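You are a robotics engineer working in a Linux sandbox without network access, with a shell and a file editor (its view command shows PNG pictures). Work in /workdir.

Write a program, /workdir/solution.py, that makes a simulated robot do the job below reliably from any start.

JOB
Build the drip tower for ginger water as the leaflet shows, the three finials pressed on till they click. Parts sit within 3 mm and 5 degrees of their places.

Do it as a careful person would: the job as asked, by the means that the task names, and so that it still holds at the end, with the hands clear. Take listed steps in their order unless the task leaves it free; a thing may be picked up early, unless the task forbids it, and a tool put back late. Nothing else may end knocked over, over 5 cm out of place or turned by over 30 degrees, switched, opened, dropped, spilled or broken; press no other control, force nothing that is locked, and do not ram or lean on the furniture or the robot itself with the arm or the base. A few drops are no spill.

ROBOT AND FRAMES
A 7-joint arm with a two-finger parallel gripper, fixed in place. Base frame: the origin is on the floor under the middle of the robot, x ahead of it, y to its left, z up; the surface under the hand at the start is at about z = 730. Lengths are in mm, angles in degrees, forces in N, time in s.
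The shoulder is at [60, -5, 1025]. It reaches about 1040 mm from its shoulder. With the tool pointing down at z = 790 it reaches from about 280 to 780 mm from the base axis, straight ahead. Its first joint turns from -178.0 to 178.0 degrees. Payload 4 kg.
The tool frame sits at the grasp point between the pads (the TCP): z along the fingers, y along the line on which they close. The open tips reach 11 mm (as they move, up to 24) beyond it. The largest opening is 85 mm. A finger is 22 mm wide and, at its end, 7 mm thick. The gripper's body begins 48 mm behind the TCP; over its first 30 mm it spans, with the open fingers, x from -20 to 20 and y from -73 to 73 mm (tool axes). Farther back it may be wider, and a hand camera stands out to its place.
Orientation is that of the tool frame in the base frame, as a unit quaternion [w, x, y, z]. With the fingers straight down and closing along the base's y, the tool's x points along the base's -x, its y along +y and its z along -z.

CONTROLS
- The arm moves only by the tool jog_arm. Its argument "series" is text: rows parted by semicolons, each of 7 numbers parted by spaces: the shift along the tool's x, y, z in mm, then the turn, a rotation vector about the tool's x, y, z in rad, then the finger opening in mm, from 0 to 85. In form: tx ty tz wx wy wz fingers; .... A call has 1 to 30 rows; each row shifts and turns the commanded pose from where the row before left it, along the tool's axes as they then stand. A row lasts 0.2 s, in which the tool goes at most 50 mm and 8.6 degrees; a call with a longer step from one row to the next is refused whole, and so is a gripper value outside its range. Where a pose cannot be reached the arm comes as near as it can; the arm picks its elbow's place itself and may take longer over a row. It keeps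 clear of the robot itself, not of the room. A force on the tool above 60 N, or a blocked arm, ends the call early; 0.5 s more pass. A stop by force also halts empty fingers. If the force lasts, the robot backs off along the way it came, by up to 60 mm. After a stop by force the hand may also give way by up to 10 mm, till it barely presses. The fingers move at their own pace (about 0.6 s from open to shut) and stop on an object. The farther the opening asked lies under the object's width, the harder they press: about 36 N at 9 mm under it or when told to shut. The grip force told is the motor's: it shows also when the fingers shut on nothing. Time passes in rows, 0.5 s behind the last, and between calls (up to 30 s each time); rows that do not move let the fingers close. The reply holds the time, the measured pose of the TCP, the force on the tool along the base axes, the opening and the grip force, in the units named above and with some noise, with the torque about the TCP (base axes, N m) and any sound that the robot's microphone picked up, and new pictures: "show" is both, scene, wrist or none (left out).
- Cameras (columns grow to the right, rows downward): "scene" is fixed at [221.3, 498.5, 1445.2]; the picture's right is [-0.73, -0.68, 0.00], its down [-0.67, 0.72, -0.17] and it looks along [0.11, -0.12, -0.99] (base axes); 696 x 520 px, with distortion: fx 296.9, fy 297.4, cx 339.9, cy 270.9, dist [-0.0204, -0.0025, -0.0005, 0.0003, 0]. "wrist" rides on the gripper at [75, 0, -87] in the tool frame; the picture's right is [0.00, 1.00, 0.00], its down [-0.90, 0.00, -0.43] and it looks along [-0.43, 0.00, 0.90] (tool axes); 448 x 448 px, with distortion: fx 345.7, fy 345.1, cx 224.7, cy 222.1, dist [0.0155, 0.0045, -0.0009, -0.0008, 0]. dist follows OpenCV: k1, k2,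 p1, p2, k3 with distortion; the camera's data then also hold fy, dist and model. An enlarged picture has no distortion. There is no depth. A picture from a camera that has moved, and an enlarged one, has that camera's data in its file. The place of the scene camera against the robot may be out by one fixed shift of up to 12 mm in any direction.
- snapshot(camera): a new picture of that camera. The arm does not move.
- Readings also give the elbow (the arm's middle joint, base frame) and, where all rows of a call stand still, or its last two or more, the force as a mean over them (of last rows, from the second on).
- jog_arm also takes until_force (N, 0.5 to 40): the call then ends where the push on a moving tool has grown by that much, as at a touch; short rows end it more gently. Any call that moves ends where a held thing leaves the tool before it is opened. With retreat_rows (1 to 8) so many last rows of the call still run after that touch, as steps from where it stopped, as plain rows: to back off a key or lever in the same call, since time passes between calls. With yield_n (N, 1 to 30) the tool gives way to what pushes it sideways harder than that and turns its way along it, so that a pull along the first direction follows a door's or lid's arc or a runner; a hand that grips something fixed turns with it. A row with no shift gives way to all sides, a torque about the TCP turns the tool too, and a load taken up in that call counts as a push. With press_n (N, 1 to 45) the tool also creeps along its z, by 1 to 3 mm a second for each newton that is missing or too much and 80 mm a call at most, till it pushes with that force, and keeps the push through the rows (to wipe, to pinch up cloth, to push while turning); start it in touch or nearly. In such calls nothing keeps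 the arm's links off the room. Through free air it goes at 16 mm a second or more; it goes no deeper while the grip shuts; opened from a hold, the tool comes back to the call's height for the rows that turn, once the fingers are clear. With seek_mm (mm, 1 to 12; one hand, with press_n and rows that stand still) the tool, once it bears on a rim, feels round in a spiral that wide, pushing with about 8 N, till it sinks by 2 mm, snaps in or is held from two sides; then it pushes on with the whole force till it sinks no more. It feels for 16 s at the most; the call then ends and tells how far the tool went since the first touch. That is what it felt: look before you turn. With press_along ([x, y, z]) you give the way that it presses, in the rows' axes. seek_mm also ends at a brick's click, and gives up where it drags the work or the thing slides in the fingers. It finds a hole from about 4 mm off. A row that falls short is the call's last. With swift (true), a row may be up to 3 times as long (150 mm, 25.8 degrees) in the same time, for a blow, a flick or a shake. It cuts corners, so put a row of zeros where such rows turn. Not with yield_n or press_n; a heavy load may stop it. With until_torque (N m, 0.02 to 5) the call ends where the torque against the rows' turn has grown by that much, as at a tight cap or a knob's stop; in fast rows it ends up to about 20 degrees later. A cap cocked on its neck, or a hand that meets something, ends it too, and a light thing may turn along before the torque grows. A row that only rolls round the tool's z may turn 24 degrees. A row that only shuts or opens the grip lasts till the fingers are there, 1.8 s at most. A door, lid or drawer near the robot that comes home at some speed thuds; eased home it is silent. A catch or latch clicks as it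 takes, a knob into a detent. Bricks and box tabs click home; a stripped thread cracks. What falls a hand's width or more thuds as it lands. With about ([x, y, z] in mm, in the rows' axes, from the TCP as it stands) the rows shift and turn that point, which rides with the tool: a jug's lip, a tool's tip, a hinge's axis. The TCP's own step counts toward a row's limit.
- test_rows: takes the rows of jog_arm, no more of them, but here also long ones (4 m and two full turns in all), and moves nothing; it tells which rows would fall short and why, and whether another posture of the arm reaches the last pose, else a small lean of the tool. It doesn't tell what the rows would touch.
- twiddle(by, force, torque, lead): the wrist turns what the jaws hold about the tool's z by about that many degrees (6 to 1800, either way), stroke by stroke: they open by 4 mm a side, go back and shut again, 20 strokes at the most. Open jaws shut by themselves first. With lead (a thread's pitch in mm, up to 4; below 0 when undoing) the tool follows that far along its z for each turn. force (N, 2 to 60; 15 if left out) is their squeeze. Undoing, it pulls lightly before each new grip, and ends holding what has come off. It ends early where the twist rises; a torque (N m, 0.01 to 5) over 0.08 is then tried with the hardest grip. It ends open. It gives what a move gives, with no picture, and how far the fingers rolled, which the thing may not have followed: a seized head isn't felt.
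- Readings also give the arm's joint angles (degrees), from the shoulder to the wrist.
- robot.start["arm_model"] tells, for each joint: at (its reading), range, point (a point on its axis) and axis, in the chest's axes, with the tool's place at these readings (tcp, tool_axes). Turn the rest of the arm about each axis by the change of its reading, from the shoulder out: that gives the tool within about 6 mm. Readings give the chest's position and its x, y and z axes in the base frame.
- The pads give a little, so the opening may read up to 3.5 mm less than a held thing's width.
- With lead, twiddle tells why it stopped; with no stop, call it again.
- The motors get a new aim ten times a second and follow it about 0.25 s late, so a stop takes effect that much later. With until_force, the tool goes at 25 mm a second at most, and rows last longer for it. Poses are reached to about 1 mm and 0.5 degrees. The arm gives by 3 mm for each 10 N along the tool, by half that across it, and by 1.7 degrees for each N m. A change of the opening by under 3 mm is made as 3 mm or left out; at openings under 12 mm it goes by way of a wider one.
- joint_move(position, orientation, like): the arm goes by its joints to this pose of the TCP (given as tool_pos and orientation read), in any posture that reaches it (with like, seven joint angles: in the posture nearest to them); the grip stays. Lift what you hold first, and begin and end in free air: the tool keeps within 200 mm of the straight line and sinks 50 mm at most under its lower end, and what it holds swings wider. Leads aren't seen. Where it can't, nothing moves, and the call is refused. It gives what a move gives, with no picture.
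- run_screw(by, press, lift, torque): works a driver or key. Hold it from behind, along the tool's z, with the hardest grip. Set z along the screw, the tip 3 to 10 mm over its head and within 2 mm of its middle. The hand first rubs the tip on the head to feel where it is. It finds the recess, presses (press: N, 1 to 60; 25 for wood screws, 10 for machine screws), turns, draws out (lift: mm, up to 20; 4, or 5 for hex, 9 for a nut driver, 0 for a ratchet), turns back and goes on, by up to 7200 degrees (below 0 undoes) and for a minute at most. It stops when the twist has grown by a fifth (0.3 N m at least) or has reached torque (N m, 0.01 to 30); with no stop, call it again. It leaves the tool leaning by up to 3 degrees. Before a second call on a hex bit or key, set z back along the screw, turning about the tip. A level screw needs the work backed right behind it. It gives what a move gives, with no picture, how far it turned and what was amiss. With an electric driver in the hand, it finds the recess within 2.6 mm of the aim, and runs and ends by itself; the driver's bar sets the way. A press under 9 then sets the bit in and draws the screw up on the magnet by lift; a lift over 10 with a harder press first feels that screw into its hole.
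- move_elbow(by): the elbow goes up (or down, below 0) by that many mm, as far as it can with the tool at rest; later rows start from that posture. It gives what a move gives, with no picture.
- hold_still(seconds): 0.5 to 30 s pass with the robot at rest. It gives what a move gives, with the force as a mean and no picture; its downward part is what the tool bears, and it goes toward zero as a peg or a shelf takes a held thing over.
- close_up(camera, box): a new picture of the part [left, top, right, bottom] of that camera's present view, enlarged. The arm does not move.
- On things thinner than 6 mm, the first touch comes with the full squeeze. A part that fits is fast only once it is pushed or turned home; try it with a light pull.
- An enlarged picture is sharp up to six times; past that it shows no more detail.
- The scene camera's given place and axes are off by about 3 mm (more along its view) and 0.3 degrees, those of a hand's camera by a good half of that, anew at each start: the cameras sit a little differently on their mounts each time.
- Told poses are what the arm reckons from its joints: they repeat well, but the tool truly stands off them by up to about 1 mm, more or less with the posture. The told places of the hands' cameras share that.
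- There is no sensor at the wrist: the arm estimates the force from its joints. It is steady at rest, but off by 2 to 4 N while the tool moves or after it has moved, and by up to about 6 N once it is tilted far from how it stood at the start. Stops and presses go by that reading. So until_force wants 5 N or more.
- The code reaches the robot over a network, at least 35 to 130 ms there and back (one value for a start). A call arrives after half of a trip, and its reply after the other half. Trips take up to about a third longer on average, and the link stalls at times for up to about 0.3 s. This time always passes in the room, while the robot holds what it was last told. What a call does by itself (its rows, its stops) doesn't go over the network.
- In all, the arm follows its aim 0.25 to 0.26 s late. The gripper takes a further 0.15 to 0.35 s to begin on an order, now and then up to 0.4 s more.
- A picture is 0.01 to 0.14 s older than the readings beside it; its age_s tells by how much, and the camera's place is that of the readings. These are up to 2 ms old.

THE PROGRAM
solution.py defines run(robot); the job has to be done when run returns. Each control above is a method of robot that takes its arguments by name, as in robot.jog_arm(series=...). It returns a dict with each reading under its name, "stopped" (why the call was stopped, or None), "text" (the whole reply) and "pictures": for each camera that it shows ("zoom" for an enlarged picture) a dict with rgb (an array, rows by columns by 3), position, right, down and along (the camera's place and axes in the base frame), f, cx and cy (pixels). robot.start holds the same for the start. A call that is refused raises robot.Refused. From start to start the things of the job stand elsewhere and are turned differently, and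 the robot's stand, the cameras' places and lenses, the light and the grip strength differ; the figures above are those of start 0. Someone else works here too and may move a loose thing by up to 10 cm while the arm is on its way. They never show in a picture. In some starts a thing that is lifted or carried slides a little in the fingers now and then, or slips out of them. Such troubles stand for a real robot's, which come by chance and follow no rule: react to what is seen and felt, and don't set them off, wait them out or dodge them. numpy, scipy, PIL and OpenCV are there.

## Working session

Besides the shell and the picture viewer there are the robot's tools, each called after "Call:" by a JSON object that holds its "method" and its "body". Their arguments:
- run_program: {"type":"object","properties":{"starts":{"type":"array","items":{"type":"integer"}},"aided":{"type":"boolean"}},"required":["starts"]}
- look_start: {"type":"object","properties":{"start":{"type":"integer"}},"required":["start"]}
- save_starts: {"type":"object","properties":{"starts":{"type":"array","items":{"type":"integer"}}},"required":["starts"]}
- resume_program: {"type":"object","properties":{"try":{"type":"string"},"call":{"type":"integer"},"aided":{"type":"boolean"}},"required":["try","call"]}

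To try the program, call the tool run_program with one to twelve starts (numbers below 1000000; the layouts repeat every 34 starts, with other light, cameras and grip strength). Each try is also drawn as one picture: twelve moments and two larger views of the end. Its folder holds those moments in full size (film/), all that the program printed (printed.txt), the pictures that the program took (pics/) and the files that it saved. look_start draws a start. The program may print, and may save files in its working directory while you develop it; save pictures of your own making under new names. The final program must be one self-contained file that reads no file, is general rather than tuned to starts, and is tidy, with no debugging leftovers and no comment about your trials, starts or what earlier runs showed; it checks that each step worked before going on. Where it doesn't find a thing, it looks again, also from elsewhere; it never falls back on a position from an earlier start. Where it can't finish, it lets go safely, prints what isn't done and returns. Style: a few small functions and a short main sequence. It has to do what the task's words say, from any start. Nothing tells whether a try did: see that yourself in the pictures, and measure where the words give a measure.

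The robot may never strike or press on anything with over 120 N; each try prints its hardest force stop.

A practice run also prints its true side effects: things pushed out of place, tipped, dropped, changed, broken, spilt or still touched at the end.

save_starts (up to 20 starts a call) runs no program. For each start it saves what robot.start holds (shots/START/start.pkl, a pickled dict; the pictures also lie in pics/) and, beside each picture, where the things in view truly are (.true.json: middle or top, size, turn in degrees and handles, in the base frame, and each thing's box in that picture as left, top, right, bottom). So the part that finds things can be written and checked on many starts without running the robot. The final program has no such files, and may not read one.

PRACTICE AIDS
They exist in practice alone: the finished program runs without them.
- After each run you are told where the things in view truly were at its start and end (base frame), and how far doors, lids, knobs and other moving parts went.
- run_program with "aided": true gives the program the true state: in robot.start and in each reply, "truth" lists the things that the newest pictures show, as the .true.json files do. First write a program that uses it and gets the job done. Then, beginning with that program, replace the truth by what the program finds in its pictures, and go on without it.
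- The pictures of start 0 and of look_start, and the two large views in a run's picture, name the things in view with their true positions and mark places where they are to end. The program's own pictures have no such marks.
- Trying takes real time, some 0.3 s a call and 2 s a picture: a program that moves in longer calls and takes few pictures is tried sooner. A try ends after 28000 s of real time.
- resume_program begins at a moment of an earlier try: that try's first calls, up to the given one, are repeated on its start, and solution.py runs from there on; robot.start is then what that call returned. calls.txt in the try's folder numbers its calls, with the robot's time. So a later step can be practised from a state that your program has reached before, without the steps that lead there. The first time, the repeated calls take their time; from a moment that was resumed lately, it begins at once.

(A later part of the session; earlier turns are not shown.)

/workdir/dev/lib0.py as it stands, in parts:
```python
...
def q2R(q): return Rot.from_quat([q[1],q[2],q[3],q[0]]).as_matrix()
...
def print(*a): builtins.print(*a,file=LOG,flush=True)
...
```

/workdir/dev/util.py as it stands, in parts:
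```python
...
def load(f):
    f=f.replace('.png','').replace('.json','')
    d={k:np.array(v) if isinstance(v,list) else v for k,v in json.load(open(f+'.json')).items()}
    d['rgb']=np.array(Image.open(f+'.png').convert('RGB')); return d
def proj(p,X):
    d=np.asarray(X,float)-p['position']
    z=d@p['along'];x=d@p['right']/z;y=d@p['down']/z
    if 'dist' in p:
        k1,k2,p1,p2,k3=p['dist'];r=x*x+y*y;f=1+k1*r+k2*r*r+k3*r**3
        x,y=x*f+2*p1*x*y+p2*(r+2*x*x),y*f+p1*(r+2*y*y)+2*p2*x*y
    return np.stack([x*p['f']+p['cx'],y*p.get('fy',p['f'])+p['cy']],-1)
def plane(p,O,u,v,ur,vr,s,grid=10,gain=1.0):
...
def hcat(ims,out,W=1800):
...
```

Call:
{"method": "run_program", "body": {"starts": [0,1,16,19,26,28], "aided": true}}

```text
start 0: the program ran to its end; ended at 119 s after 76 calls; force stops 0; side effects: none; picture: runs/011_start0/film.png
truly, at the start (base frame, mm): tower base middle [487.0, 382.0, 741.0], turned -44.0 degrees; pale post middle [132.0, 520.0, 811.0], turned -43.0 degrees; dark post middle [175.0, 565.0, 814.0], turned -43.0 degrees; pale post middle [169.0, 485.0, 811.0], turned -43.0 degrees; dark post middle [211.0, 530.0, 814.0], turned -43.0 degrees; pale post middle [205.0, 451.0, 811.0], turned -43.0 degrees; dark post middle [248.0, 496.0, 814.0], turned -43.0 degrees; tower deck middle [221.0, 763.0, 743.0], turned 69.0 degrees; tower deck middle [377.0, 619.0, 748.0], turned 119.0 degrees; ginger basket middle [587.0, 178.0, 747.0], turned -171.0 degrees; cumin basket middle [690.0, -31.0, 743.0], turned 148.0 degrees; lemon peel basket middle [690.0, 420.0, 743.0], turned 160.0 degrees; carafe middle [433.0, 242.0, 761.0], turned -66.0 degrees; drip funnel middle [218.0, 356.0, 751.0], turned -127.0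 degrees; filter disc middle [830.0, 316.0, 738.0], turned 18.0 degrees; drip valve middle [121.0, 632.0, 754.0], turned 156.0 degrees
truly, at the end (base frame, mm): tower base middle [487.0, 382.0, 741.0], turned -44.0 degrees; pale post middle [132.0, 520.0, 811.0], turned -43.0 degrees; dark post middle [175.0, 565.0, 814.0], turned -43.0 degrees; pale post middle [169.0, 485.0, 811.0], turned -43.0 degrees; dark post middle [211.0, 530.0, 814.0], turned -43.0 degrees; pale post middle [205.0, 451.0, 811.0], turned -43.0 degrees; dark post middle [248.0, 496.0, 814.0], turned -43.0 degrees; tower deck middle [221.0, 763.0, 743.0], turned 69.0 degrees; tower deck middle [377.0, 619.0, 748.0], turned 119.0 degrees; ginger basket middle [587.0, 178.0, 747.0], turned -171.0 degrees; cumin basket middle [690.0, -31.0, 743.0], turned 148.0 degrees; lemon peel basket middle [690.0, 420.0, 743.0], turned 160.0 degrees; carafe middle [433.0, 242.0, 761.0], turned -66.0 degrees; drip funnel middle [218.0, 356.0, 751.0], turned -127.0 degrees; filter disc middle [830.0, 316.0, 738.0], turned 18.0 degrees; drip valve middle [121.0, 632.0, 754.0], turned 156.0 degrees

start 1: the program ran to its end; ended at 113 s after 74 calls; force stops 0; side effects: none; picture: runs/011_start1/film.png
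truly, at the start (base frame, mm): tower base middle [448.0, 193.0, 741.0], turned 69.0 degrees; pale post middle [414.0, 519.0, 811.0], turned -87.0 degrees; dark post middle [476.0, 522.0, 814.0], turned -87.0 degrees; pale post middle [417.0, 469.0, 811.0], turned -87.0 degrees; dark post middle [479.0, 473.0, 814.0], turned -87.0 degrees; pale post middle [420.0, 419.0, 811.0], turned -87.0 degrees; dark post middle [482.0, 423.0, 814.0], turned -87.0 degrees; tower deck middle [679.0, 616.0, 744.0], turned -25.0 degrees; tower deck middle [631.0, 398.0, 748.0], turned -92.0 degrees; ginger basket middle [649.0, 224.0, 747.0], turned -84.0 degrees; cumin basket middle [403.0, -264.0, 743.0], turned -132.0 degrees; lemon peel basket middle [664.0, -233.0, 743.0], turned -85.0 degrees; carafe middle [820.0, -132.0, 761.0], turned 9.0 degrees; drip funnel middle [475.0, 626.0, 758.0], turned 96.0 degrees; filter disc middle [683.0, -40.0, 738.0], turned -12.0 degrees; drip valve middle [465.0, 37.0, 754.0], turned -140.0 degrees
truly, at the end (base frame, mm): tower base middle [448.0, 193.0, 741.0], turned 69.0 degrees; pale post middle [414.0, 519.0, 811.0], turned -87.0 degrees; dark post middle [476.0, 522.0, 814.0], turned -87.0 degrees; pale post middle [417.0, 469.0, 811.0], turned -87.0 degrees; dark post middle [479.0, 473.0, 814.0], turned -87.0 degrees; pale post middle [420.0, 419.0, 811.0], turned -87.0 degrees; dark post middle [482.0, 423.0, 814.0], turned -87.0 degrees; tower deck middle [679.0, 616.0, 744.0], turned -25.0 degrees; tower deck middle [631.0, 398.0, 748.0], turned -92.0 degrees; ginger basket middle [649.0, 224.0, 747.0], turned -84.0 degrees; cumin basket middle [403.0, -264.0, 743.0], turned -132.0 degrees; lemon peel basket middle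 [664.0, -233.0, 743.0], turned -85.0 degrees; carafe middle [820.0, -132.0, 761.0], turned 9.0 degrees; drip funnel middle [475.0, 626.0, 758.0], turned 96.0 degrees; filter disc middle [683.0, -40.0, 738.0], turned -12.0 degrees; drip valve middle [465.0, 37.0, 754.0], turned -140.0 degrees

start 16: the program ran to its end; ended at 112 s after 74 calls; force stops 0; side effects: none; picture: runs/011_start16/film.png
truly, at the start (base frame, mm): tower base middle [536.0, 217.0, 741.0], turned -50.0 degrees; pale post middle [189.0, 338.0, 811.0], turned -45.0 degrees; dark post middle [233.0, 382.0, 814.0], turned -45.0 degrees; pale post middle [225.0, 303.0, 811.0], turned -45.0 degrees; dark post middle [269.0, 347.0, 814.0], turned -45.0 degrees; pale post middle [260.0, 267.0, 811.0], turned -45.0 degrees; dark post middle [304.0, 311.0, 814.0], turned -45.0 degrees; tower deck middle [307.0, 566.0, 745.0], turned -111.0 degrees; tower deck middle [447.0, 406.0, 748.0], turned -49.0 degrees; ginger basket middle [429.0, 43.0, 747.0], turned -156.0 degrees; cumin basket middle [841.0, 131.0, 743.0], turned 43.0 degrees; lemon peel basket middle [777.0, 70.0, 743.0], turned 145.0 degrees; carafe middle [680.0, 301.0, 761.0], turned -86.0 degrees; drip funnel middle [100.0, 410.0, 758.0], turned 79.0 degrees; filter disc middle [608.0, -91.0, 738.0], turned 106.0 degrees; drip valve middle [251.0, 168.0, 754.0], turned 98.0 degrees
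truly, at the end (base frame, mm): tower base middle [536.0, 217.0, 741.0], turned -50.0 degrees; pale post middle [189.0, 338.0, 811.0], turned -45.0 degrees; dark post middle [233.0, 382.0, 814.0], turned -45.0 degrees; pale post middle [225.0, 303.0, 811.0], turned -45.0 degrees; dark post middle [269.0, 347.0, 814.0], turned -45.0 degrees; pale post middle [260.0, 267.0, 811.0], turned -45.0 degrees; dark post middle [304.0, 311.0, 814.0], turned -45.0 degrees; tower deck middle [307.0, 566.0, 745.0], turned -111.0 degrees; tower deck middle [447.0, 406.0, 748.0], turned -49.0 degrees; ginger basket middle [429.0, 43.0, 747.0], turned -156.0 degrees; cumin basket middle [841.0, 131.0, 743.0], turned 43.0 degrees; lemon peel basket middle [777.0, 70.0, 743.0], turned 145.0 degrees; carafe middle [680.0, 301.0, 761.0], turned -86.0 degrees; drip funnel middle [100.0, 410.0, 758.0], turned 79.0 degrees; filter disc middle [608.0, -91.0, 738.0], turned 106.0 degrees; drip valve middle [251.0, 168.0, 754.0], turned 98.0 degrees

start 19: the program ran to its end; ended at 104 s after 74 calls; force stops 0; side effects: none; picture: runs/011_start19/film.png
truly, at the start (base frame, mm): tower base middle [579.0, 224.0, 741.0], turned 132.0 degrees; pale post middle [296.0, 373.0, 811.0], turned -45.0 degrees; dark post middle [339.0, 417.0, 814.0], turned -45.0 degrees; pale post middle [331.0, 338.0, 811.0], turned -45.0 degrees; dark post middle [375.0, 382.0, 814.0], turned -45.0 degrees; pale post middle [366.0, 303.0, 811.0], turned -45.0 degrees; dark post middle [410.0, 346.0, 814.0], turned -45.0 degrees; tower deck middle [295.0, 587.0, 736.0], turned 145.0 degrees; tower deck middle [630.0, 399.0, 744.0], turned -46.0 degrees; ginger basket middle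 [725.0, 284.0, 747.0], turned -153.0 degrees; cumin basket middle [824.0, 218.0, 743.0], turned -103.0 degrees; lemon peel basket middle [848.0, -8.0, 743.0], turned 141.0 degrees; carafe middle [690.0, 107.0, 761.0], turned -110.0 degrees; drip funnel middle [424.0, 187.0, 751.0], turned 1.0 degrees; filter disc middle [875.0, 109.0, 738.0], turned -94.0 degrees; drip valve middle [266.0, 307.0, 749.0], turned -28.0 degrees
truly, at the end (base frame, mm): tower base middle [579.0, 224.0, 741.0], turned 132.0 degrees; pale post middle [296.0, 373.0, 811.0], turned -45.0 degrees; dark post middle [339.0, 417.0, 814.0], turned -45.0 degrees; pale post middle [331.0, 338.0, 811.0], turned -45.0 degrees; dark post middle [375.0, 382.0, 814.0], turned -45.0 degrees; pale post middle [366.0, 303.0, 811.0], turned -45.0 degrees; dark post middle [410.0, 346.0, 814.0], turned -45.0 degrees; tower deck middle [295.0, 587.0, 736.0], turned 145.0 degrees; tower deck middle [630.0, 399.0, 744.0], turned -46.0 degrees; ginger basket middle [725.0, 284.0, 747.0], turned -153.0 degrees; cumin basket middle [824.0, 218.0, 743.0], turned -103.0 degrees; lemon peel basket middle [848.0, -8.0, 743.0], turned 141.0 degrees; carafe middle [690.0, 107.0, 761.0], turned -110.0 degrees; drip funnel middle [424.0, 187.0, 751.0], turned 1.0 degrees; filter disc middle [875.0, 109.0, 738.0], turned -94.0 degrees; drip valve middle [266.0, 307.0, 749.0], turned -28.0 degrees

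start 26: the program ran to its end; ended at 108 s after 74 calls; force stops 0; side effects: none; picture: runs/011_start26/film.png
truly, at the start (base frame, mm): tower base middle [456.0, 253.0, 741.0], turned -134.0 degrees; pale post middle [164.0, 369.0, 811.0], turned -47.0 degrees; dark post middle [209.0, 412.0, 814.0], turned -47.0 degrees; pale post middle [198.0, 333.0, 811.0], turned -47.0 degrees; dark post middle [243.0, 376.0, 814.0], turned -47.0 degrees; pale post middle [233.0, 297.0, 811.0], turned -47.0 degrees; dark post middle [278.0, 339.0, 814.0], turned -47.0 degrees; tower deck middle [77.0, 494.0, 736.0], turned 33.0 degrees; tower deck middle [337.0, 618.0, 748.0], turned -45.0 degrees; ginger basket middle [549.0, 24.0, 747.0], turned -50.0 degrees; cumin basket middle [450.0, 14.0, 743.0], turned -140.0 degrees; lemon peel basket middle [674.0, -42.0, 743.0], turned -10.0 degrees; carafe middle [644.0, -145.0, 761.0], turned 53.0 degrees; drip funnel middle [394.0, 107.0, 758.0], turned -35.0 degrees; filter disc middle [803.0, -130.0, 738.0], turned -70.0 degrees; drip valve middle [184.0, 257.0, 749.0], turned 72.0 degrees
truly, at the end (base frame, mm): tower base middle [456.0, 253.0, 741.0], turned -134.0 degrees; pale post middle [164.0, 369.0, 811.0], turned -47.0 degrees; dark post middle [209.0, 412.0, 814.0], turned -47.0 degrees; pale post middle [198.0, 333.0, 811.0], turned -47.0 degrees; dark post middle [243.0, 376.0, 814.0], turned -47.0 degrees; pale post middle [233.0, 297.0, 811.0], turned -47.0 degrees; dark post middle [278.0, 339.0, 814.0], turned -47.0 degrees; tower deck middle [77.0, 494.0, 736.0], turned 33.0 degrees; tower deck middle [337.0, 618.0, 748.0], turned -45.0 degrees; ginger basket middle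 [549.0, 24.0, 747.0], turned -50.0 degrees; cumin basket middle [450.0, 14.0, 743.0], turned -140.0 degrees; lemon peel basket middle [674.0, -42.0, 743.0], turned -10.0 degrees; carafe middle [644.0, -145.0, 761.0], turned 53.0 degrees; drip funnel middle [394.0, 107.0, 758.0], turned -35.0 degrees; filter disc middle [803.0, -130.0, 738.0], turned -70.0 degrees; drip valve middle [184.0, 257.0, 749.0], turned 72.0 degrees

start 28: the program ran to its end; ended at 113 s after 74 calls; force stops 0; side effects: none; picture: runs/011_start28/film.png
truly, at the start (base frame, mm): tower base middle [566.0, 204.0, 741.0], turned -125.0 degrees; pale post middle [171.0, 373.0, 811.0], turned -39.0 degrees; dark post middle [210.0, 421.0, 814.0], turned -39.0 degrees; pale post middle [210.0, 342.0, 811.0], turned -39.0 degrees; dark post middle [249.0, 390.0, 814.0], turned -39.0 degrees; pale post middle [249.0, 310.0, 811.0], turned -39.0 degrees; dark post middle [288.0, 358.0, 814.0], turned -39.0 degrees; tower deck middle [274.0, 620.0, 736.0], turned -139.0 degrees; tower deck middle [450.0, 428.0, 746.0], turned 55.0 degrees; ginger basket middle [526.0, -57.0, 747.0], turned 127.0 degrees; cumin basket middle [883.0, -124.0, 743.0], turned -63.0 degrees; lemon peel basket middle [740.0, 9.0, 743.0], turned -140.0 degrees; carafe middle [633.0, -5.0, 761.0], turned 51.0 degrees; drip funnel middle [412.0, 65.0, 758.0], turned 7.0 degrees; filter disc middle [784.0, -178.0, 738.0], turned 10.0 degrees; drip valve middle [187.0, 267.0, 754.0], turned 171.0 degrees
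truly, at the end (base frame, mm): tower base middle [566.0, 204.0, 741.0], turned -125.0 degrees; pale post middle [171.0, 373.0, 811.0], turned -39.0 degrees; dark post middle [210.0, 421.0, 814.0], turned -39.0 degrees; pale post middle [210.0, 342.0, 811.0], turned -39.0 degrees; dark post middle [249.0, 390.0, 814.0], turned -39.0 degrees; pale post middle [249.0, 310.0, 811.0], turned -39.0 degrees; dark post middle [288.0, 358.0, 814.0], turned -39.0 degrees; tower deck middle [274.0, 620.0, 736.0], turned -139.0 degrees; tower deck middle [450.0, 428.0, 746.0], turned 55.0 degrees; ginger basket middle [526.0, -57.0, 747.0], turned 127.0 degrees; cumin basket middle [883.0, -124.0, 743.0], turned -63.0 degrees; lemon peel basket middle [740.0, 9.0, 743.0], turned -140.0 degrees; carafe middle [633.0, -5.0, 761.0], turned 51.0 degrees; drip funnel middle [412.0, 65.0, 758.0], turned 7.0 degrees; filter disc middle [784.0, -178.0, 738.0], turned 10.0 degrees; drip valve middle [187.0, 267.0, 754.0], turned 171.0 degrees
```

```bash
cd /workdir
grep -h refused runs/011_*/log.txt | cut -c1-100; cd dev; python3 - <<'E'
from util import *
import pickle
ims=[]
for s in (0,1,16,19,26,28):
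    I=pickle.load(open(f'../runs/011_start{s}/idx.pkl','rb'))
    sv=[i for i in I if i[0]=='survey']
    ims.append(Image.fromarray(sv[-4 if s!=1 else -5][1]['rgb']).resize((290,290)))
    for n in ('carafe','drip funnel','drip valve','filter disc','lemon peel basket'):
        ims.append(Image.fromarray([i for i in I if i[0]==n][0][1]['rgb']).resize((290,290)))
hcat(ims,'../v/a.png',1770)
E
```

```text
refused [np.float64(346.4101615137755), np.float64(-199.99999999999997), 1070] [-37.94937259 -11.646
refused [np.float64(235.11410091698926), np.float64(-323.60679774997897), 1070] [-65.84061352  -8.77
refused [np.float64(346.4101615137755), np.float64(-199.99999999999997), 1070] [-37.94937259 -11.646
refused [np.float64(235.11410091698926), np.float64(-323.60679774997897), 1070] [-65.84061352  -8.77
refused [np.float64(346.4101615137755), np.float64(-199.99999999999997), 1070] [-37.94937259 -11.646
refused [np.float64(235.11410091698926), np.float64(-323.60679774997897), 1070] [-65.84061352  -8.77
refused [np.float64(346.4101615137755), np.float64(-199.99999999999997), 1070] [-37.94937259 -11.646
refused [np.float64(235.11410091698926), np.float64(-323.60679774997897), 1070] [-65.84061352  -8.77
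refused [np.float64(346.4101615137755), np.float64(-199.99999999999997), 1070] [-37.94937259 -11.646
refused [np.float64(235.11410091698926), np.float64(-323.60679774997897), 1070] [-65.84061352  -8.77
```

View /workdir/v/a.png

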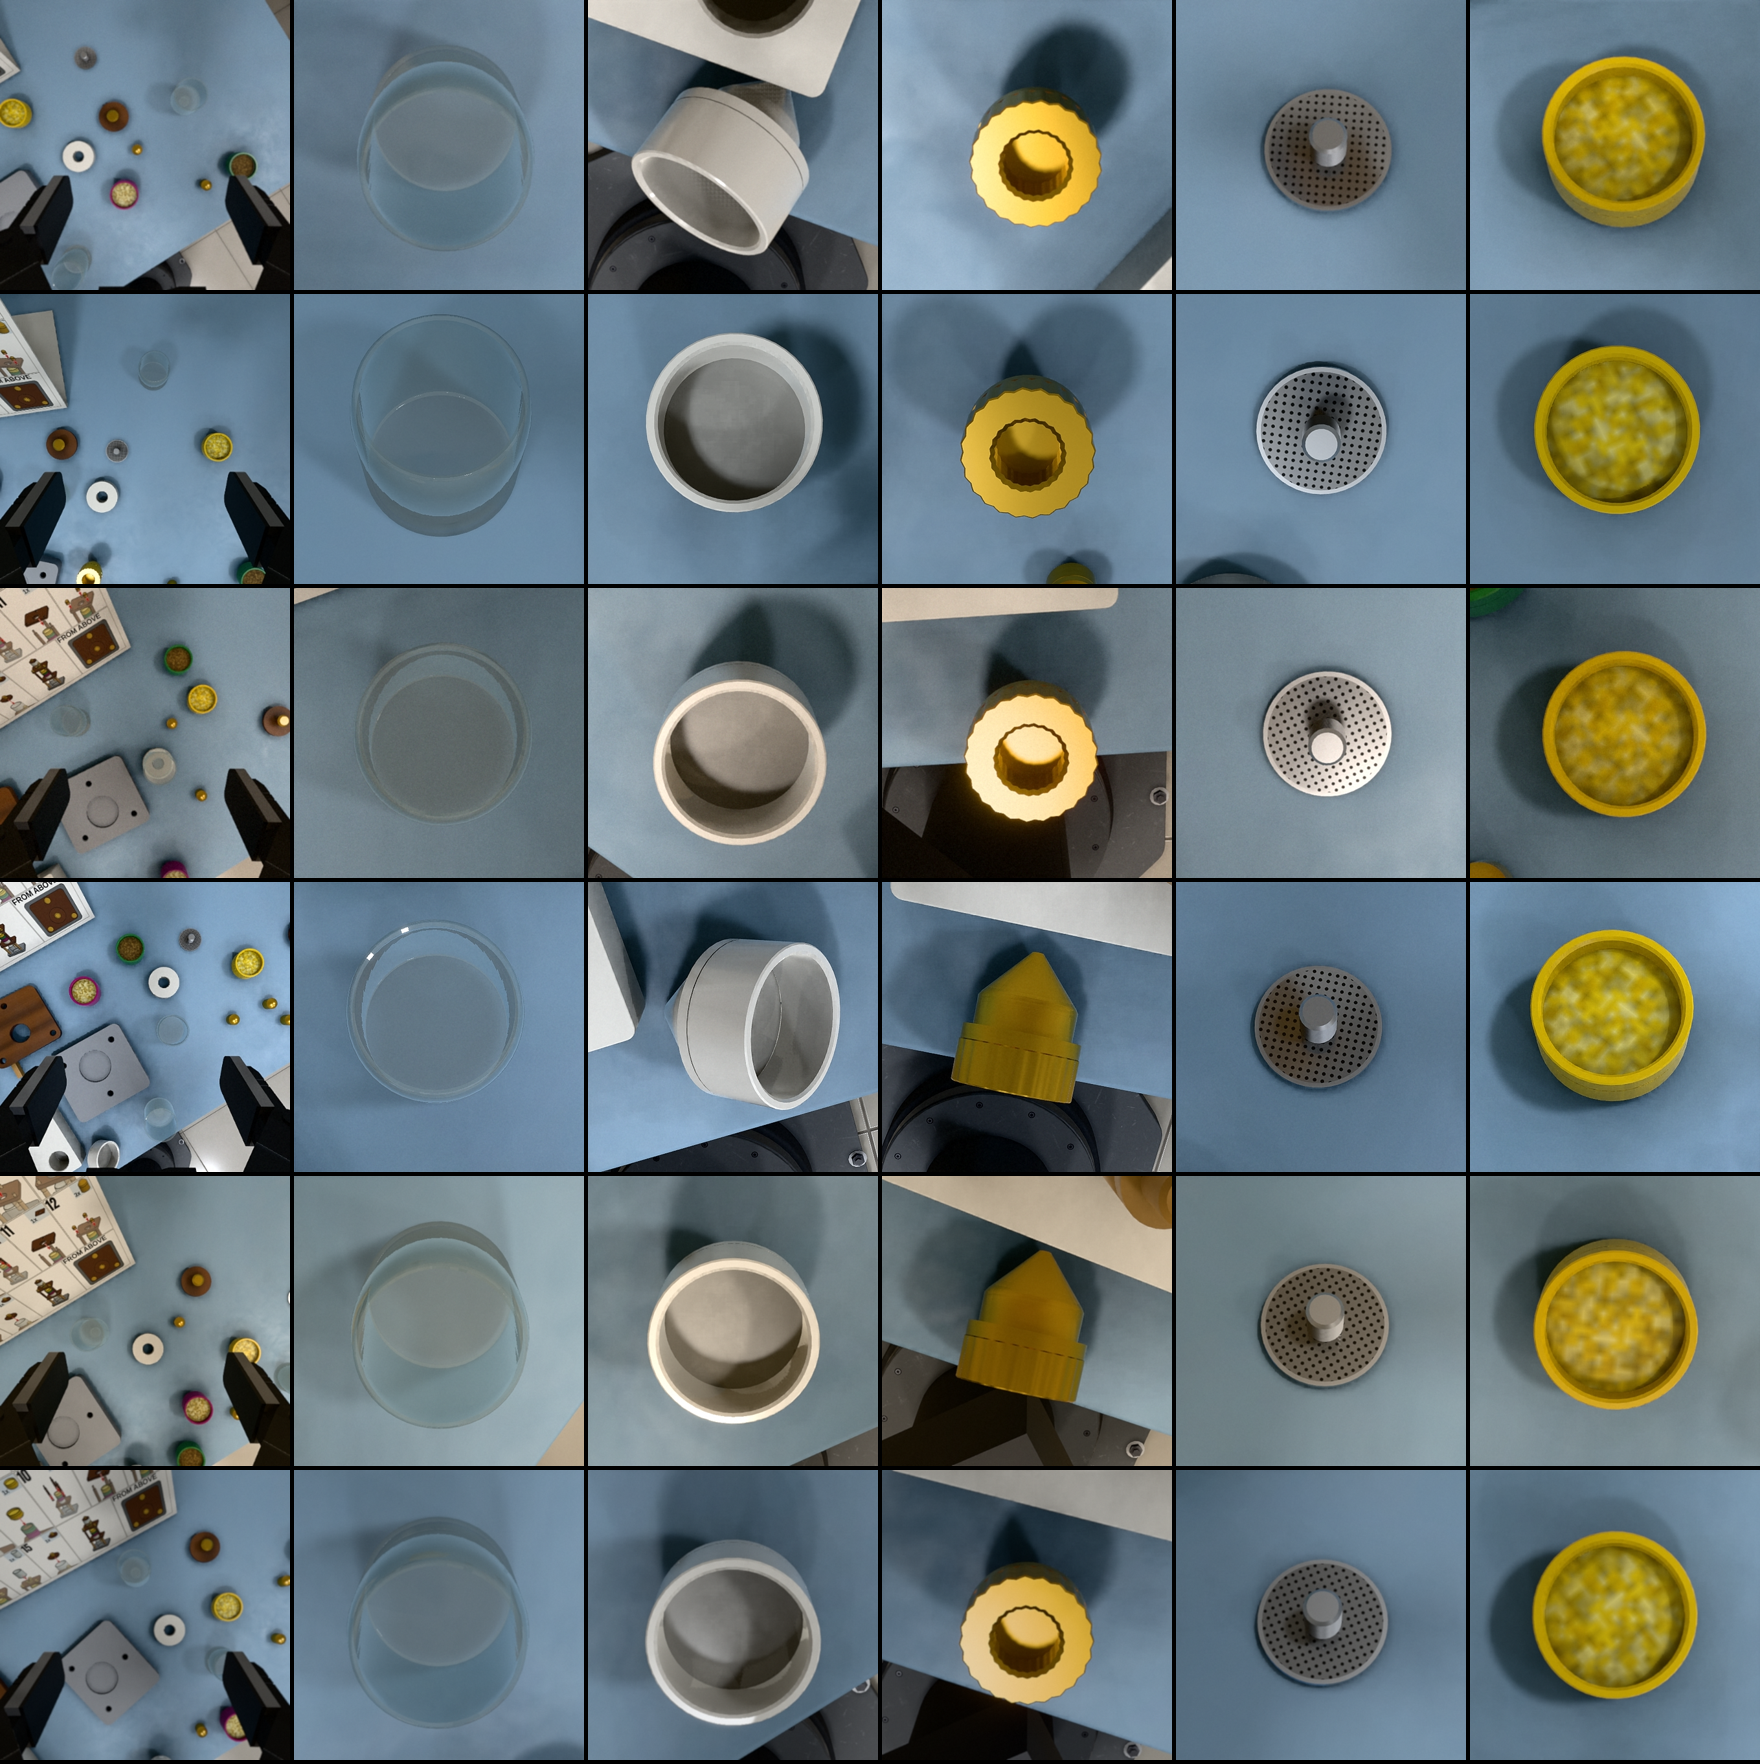

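```bash
cd /workdir/dev; cat > col.py <<'E'
from util import *
import pickle,collections
D=collections.defaultdict(list)
for s in (0,1,16,19,26,28):
    I=pickle.load(open(f'../runs/011_start{s}/idx.pkl','rb'));T=pickle.load(open(f'../runs/011_start{s}/truth.pkl','rb'))
    sv=[i[1] for i in I if i[0]=='survey']
    L=[np.log(cv2.GaussianBlur(p['rgb'].astype('f4'),(0,0),.7)+10) for p in sv]
    a=np.concatenate([l[::4,::4].reshape(-1,3) for l in L]); a=a[a[:,1]>np.log(70)]
    b=a[:,2]-a[:,0]; m=b>np.percentile(b,85)-.15; t=np.median(a[m],0)
    print(s,np.round(np.exp(t)-10),'frac',m.mean().round(2),'pct u',np.percentile(a[m,0]-a[m,1]-t[0]+t[1],[2,98]).round(2),'v',np.percentile(a[m,2]-a[m,1]-t[2]+t[1],[2,98]).round(2),'lum',np.percentile(a[m,1]-t[1],[2,98]).round(2))
    for th in T:
        if th['tilt']>20: continue
        r,dz={'tower base':(45,11),'pale post':(1.5,61),'dark post':(1.5,72),'tower deck':(42,6),'ginger basket':(25,17),'cumin basket':(25,13),'lemon peel basket':(25,13),'carafe':(10,-28),'drip funnel':(25,28),'filter disc':(15,-6),'drip valve':(15,24)}[th['name']]
        an=np.arange(16)*np.pi/8; X=np.array(th['centre'])+np.c_[r*np.cos(an),r*np.sin(an),0*an+dz]
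        for p,l in zip(sv,L):
            uv=proj(p,X)
            if uv.min()>3 and uv.max()<444 and (uv[:,1].max()<265 or abs(uv[:,0]-225).max()<105):
                c=np.median(cv2.remap(l,uv[None].astype('f4'),None,cv2.INTER_LINEAR)[0],0)-t
                D[th['name']].append([c[0]-c[1],c[2]-c[1],c[1]])
for n,v in D.items():
    v=np.array(v); print('%-18s'%n,len(v),*[np.percentile(v[:,k],[3,50,97]).round(2) for k in range(3)])
E
python3 col.py
```

```text
0 [114. 138. 159.] frac 0.39 pct u [-0.07  0.04] v [-0.04  0.03] lum [-0.47  0.22]
1 [105. 134. 157.] frac 0.49 pct u [-0.09  0.04] v [-0.03  0.03] lum [-0.51  0.21]
16 [115. 132. 142.] frac 0.51 pct u [-0.08  0.04] v [-0.03  0.02] lum [-0.58  0.26]
19 [110. 139. 166.] frac 0.41 pct u [-0.11  0.04] v [-0.04  0.04] lum [-0.59  0.25]
26 [113. 130. 136.] frac 0.49 pct u [-0.07  0.04] v [-0.04  0.02] lum [-0.54  0.28]
28 [ 96. 119. 138.] frac 0.52 pct u [-0.07  0.04] v [-0.03  0.02] lum [-0.48  0.28]
tower base         14 [0.17 0.17 0.18] [-0.12 -0.1  -0.1 ] [-0.3  -0.07  0.01]
pale post          25 [0.24 0.42 0.46] [-0.73 -0.56 -0.22] [-0.34 -0.09  0.22]
dark post          34 [0.25 0.63 0.69] [-1.03 -0.78 -0.17] [-1.18 -0.94  0.16]
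tower deck         16 [0.48 0.65 0.69] [-1.07 -0.82 -0.36] [-1.05 -0.97 -0.46]
ginger basket      15 [0.37 0.74 1.22] [-0.24  0.11  0.48] [-1.21 -0.66 -0.19]
cumin basket       8 [-0.56 -0.37 -0.18] [-0.82 -0.54 -0.46] [-0.53 -0.34 -0.21]
lemon peel basket  10 [0.28 0.33 0.35] [-1.49 -1.36 -1.02] [-0.07  0.06  0.17]
carafe             15 [0.02 0.03 0.06] [-0.08 -0.06 -0.05] [-0.22 -0.13 -0.01]
filter disc        12 [0.18 0.2  0.22] [-0.17 -0.15 -0.12] [-0.57 -0.4  -0.04]
drip valve         8 [0.28 0.4  0.46] [-1.87 -1.07 -0.56] [-0.45  0.27  0.47]
drip funnel        4 [0.12 0.18 0.21] [-0.16 -0.14 -0.08] [0.19 0.26 0.35]
```

```bash
cd /workdir/dev; python3 - <<'E'
from util import *
from lib0 import q2R
import pickle
for s in (0,1,16,19):
    I=pickle.load(open(f'../runs/011_start{s}/idx.pkl','rb'))
    o=np.array([q2R(q).T@(p['position']-t) for _,p,t,q,w in I]); a=np.array([q2R(q).T@p['along'] for _,p,t,q,w in I])
    print(s,o.mean(0).round(2),o.std(0).round(2),a.mean(0).round(4),a.std(0).round(4))
I=pickle.load(open(f'../runs/011_start26/idx.pkl','rb'))
sv=[i[1] for i in I if i[0]=='survey']
def ax(a): a=np.radians(a); return np.array([np.cos(a),np.sin(a),0]),np.array([-np.sin(a),np.cos(a),0])
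ims=[plane(sv[0],(220.8,354.3,764),*ax(-47),(-95,150),(-75,75),2.6,grid=20)]
p=[i[1] for i in I if i[0]=='drip valve'][0]
print(p['position'])
hcat(ims,'../v/a.png')
E
```

```text
0 [ 75.47   0.42 -86.71] [0.46 0.71 0.33] [-4.300e-01  3.000e-04  9.028e-01] [0.0008 0.0009 0.0004]
1 [ 74.78   0.6  -86.81] [0.55 0.42 0.74] [-0.431  -0.001   0.9024] [0.0014 0.0012 0.0007]
16 [ 7.559e+01  2.000e-02 -8.676e+01] [0.41 0.7  0.26] [-4.297e-01 -3.000e-04  9.030e-01] [0.0009 0.0011 0.0004]
19 [ 75.45   0.75 -86.64] [0.61 0.61 0.29] [-4.308e-01  2.000e-04  9.024e-01] [0.0008 0.0009 0.0004]
[ 216.8  325.2 1005.3]
```

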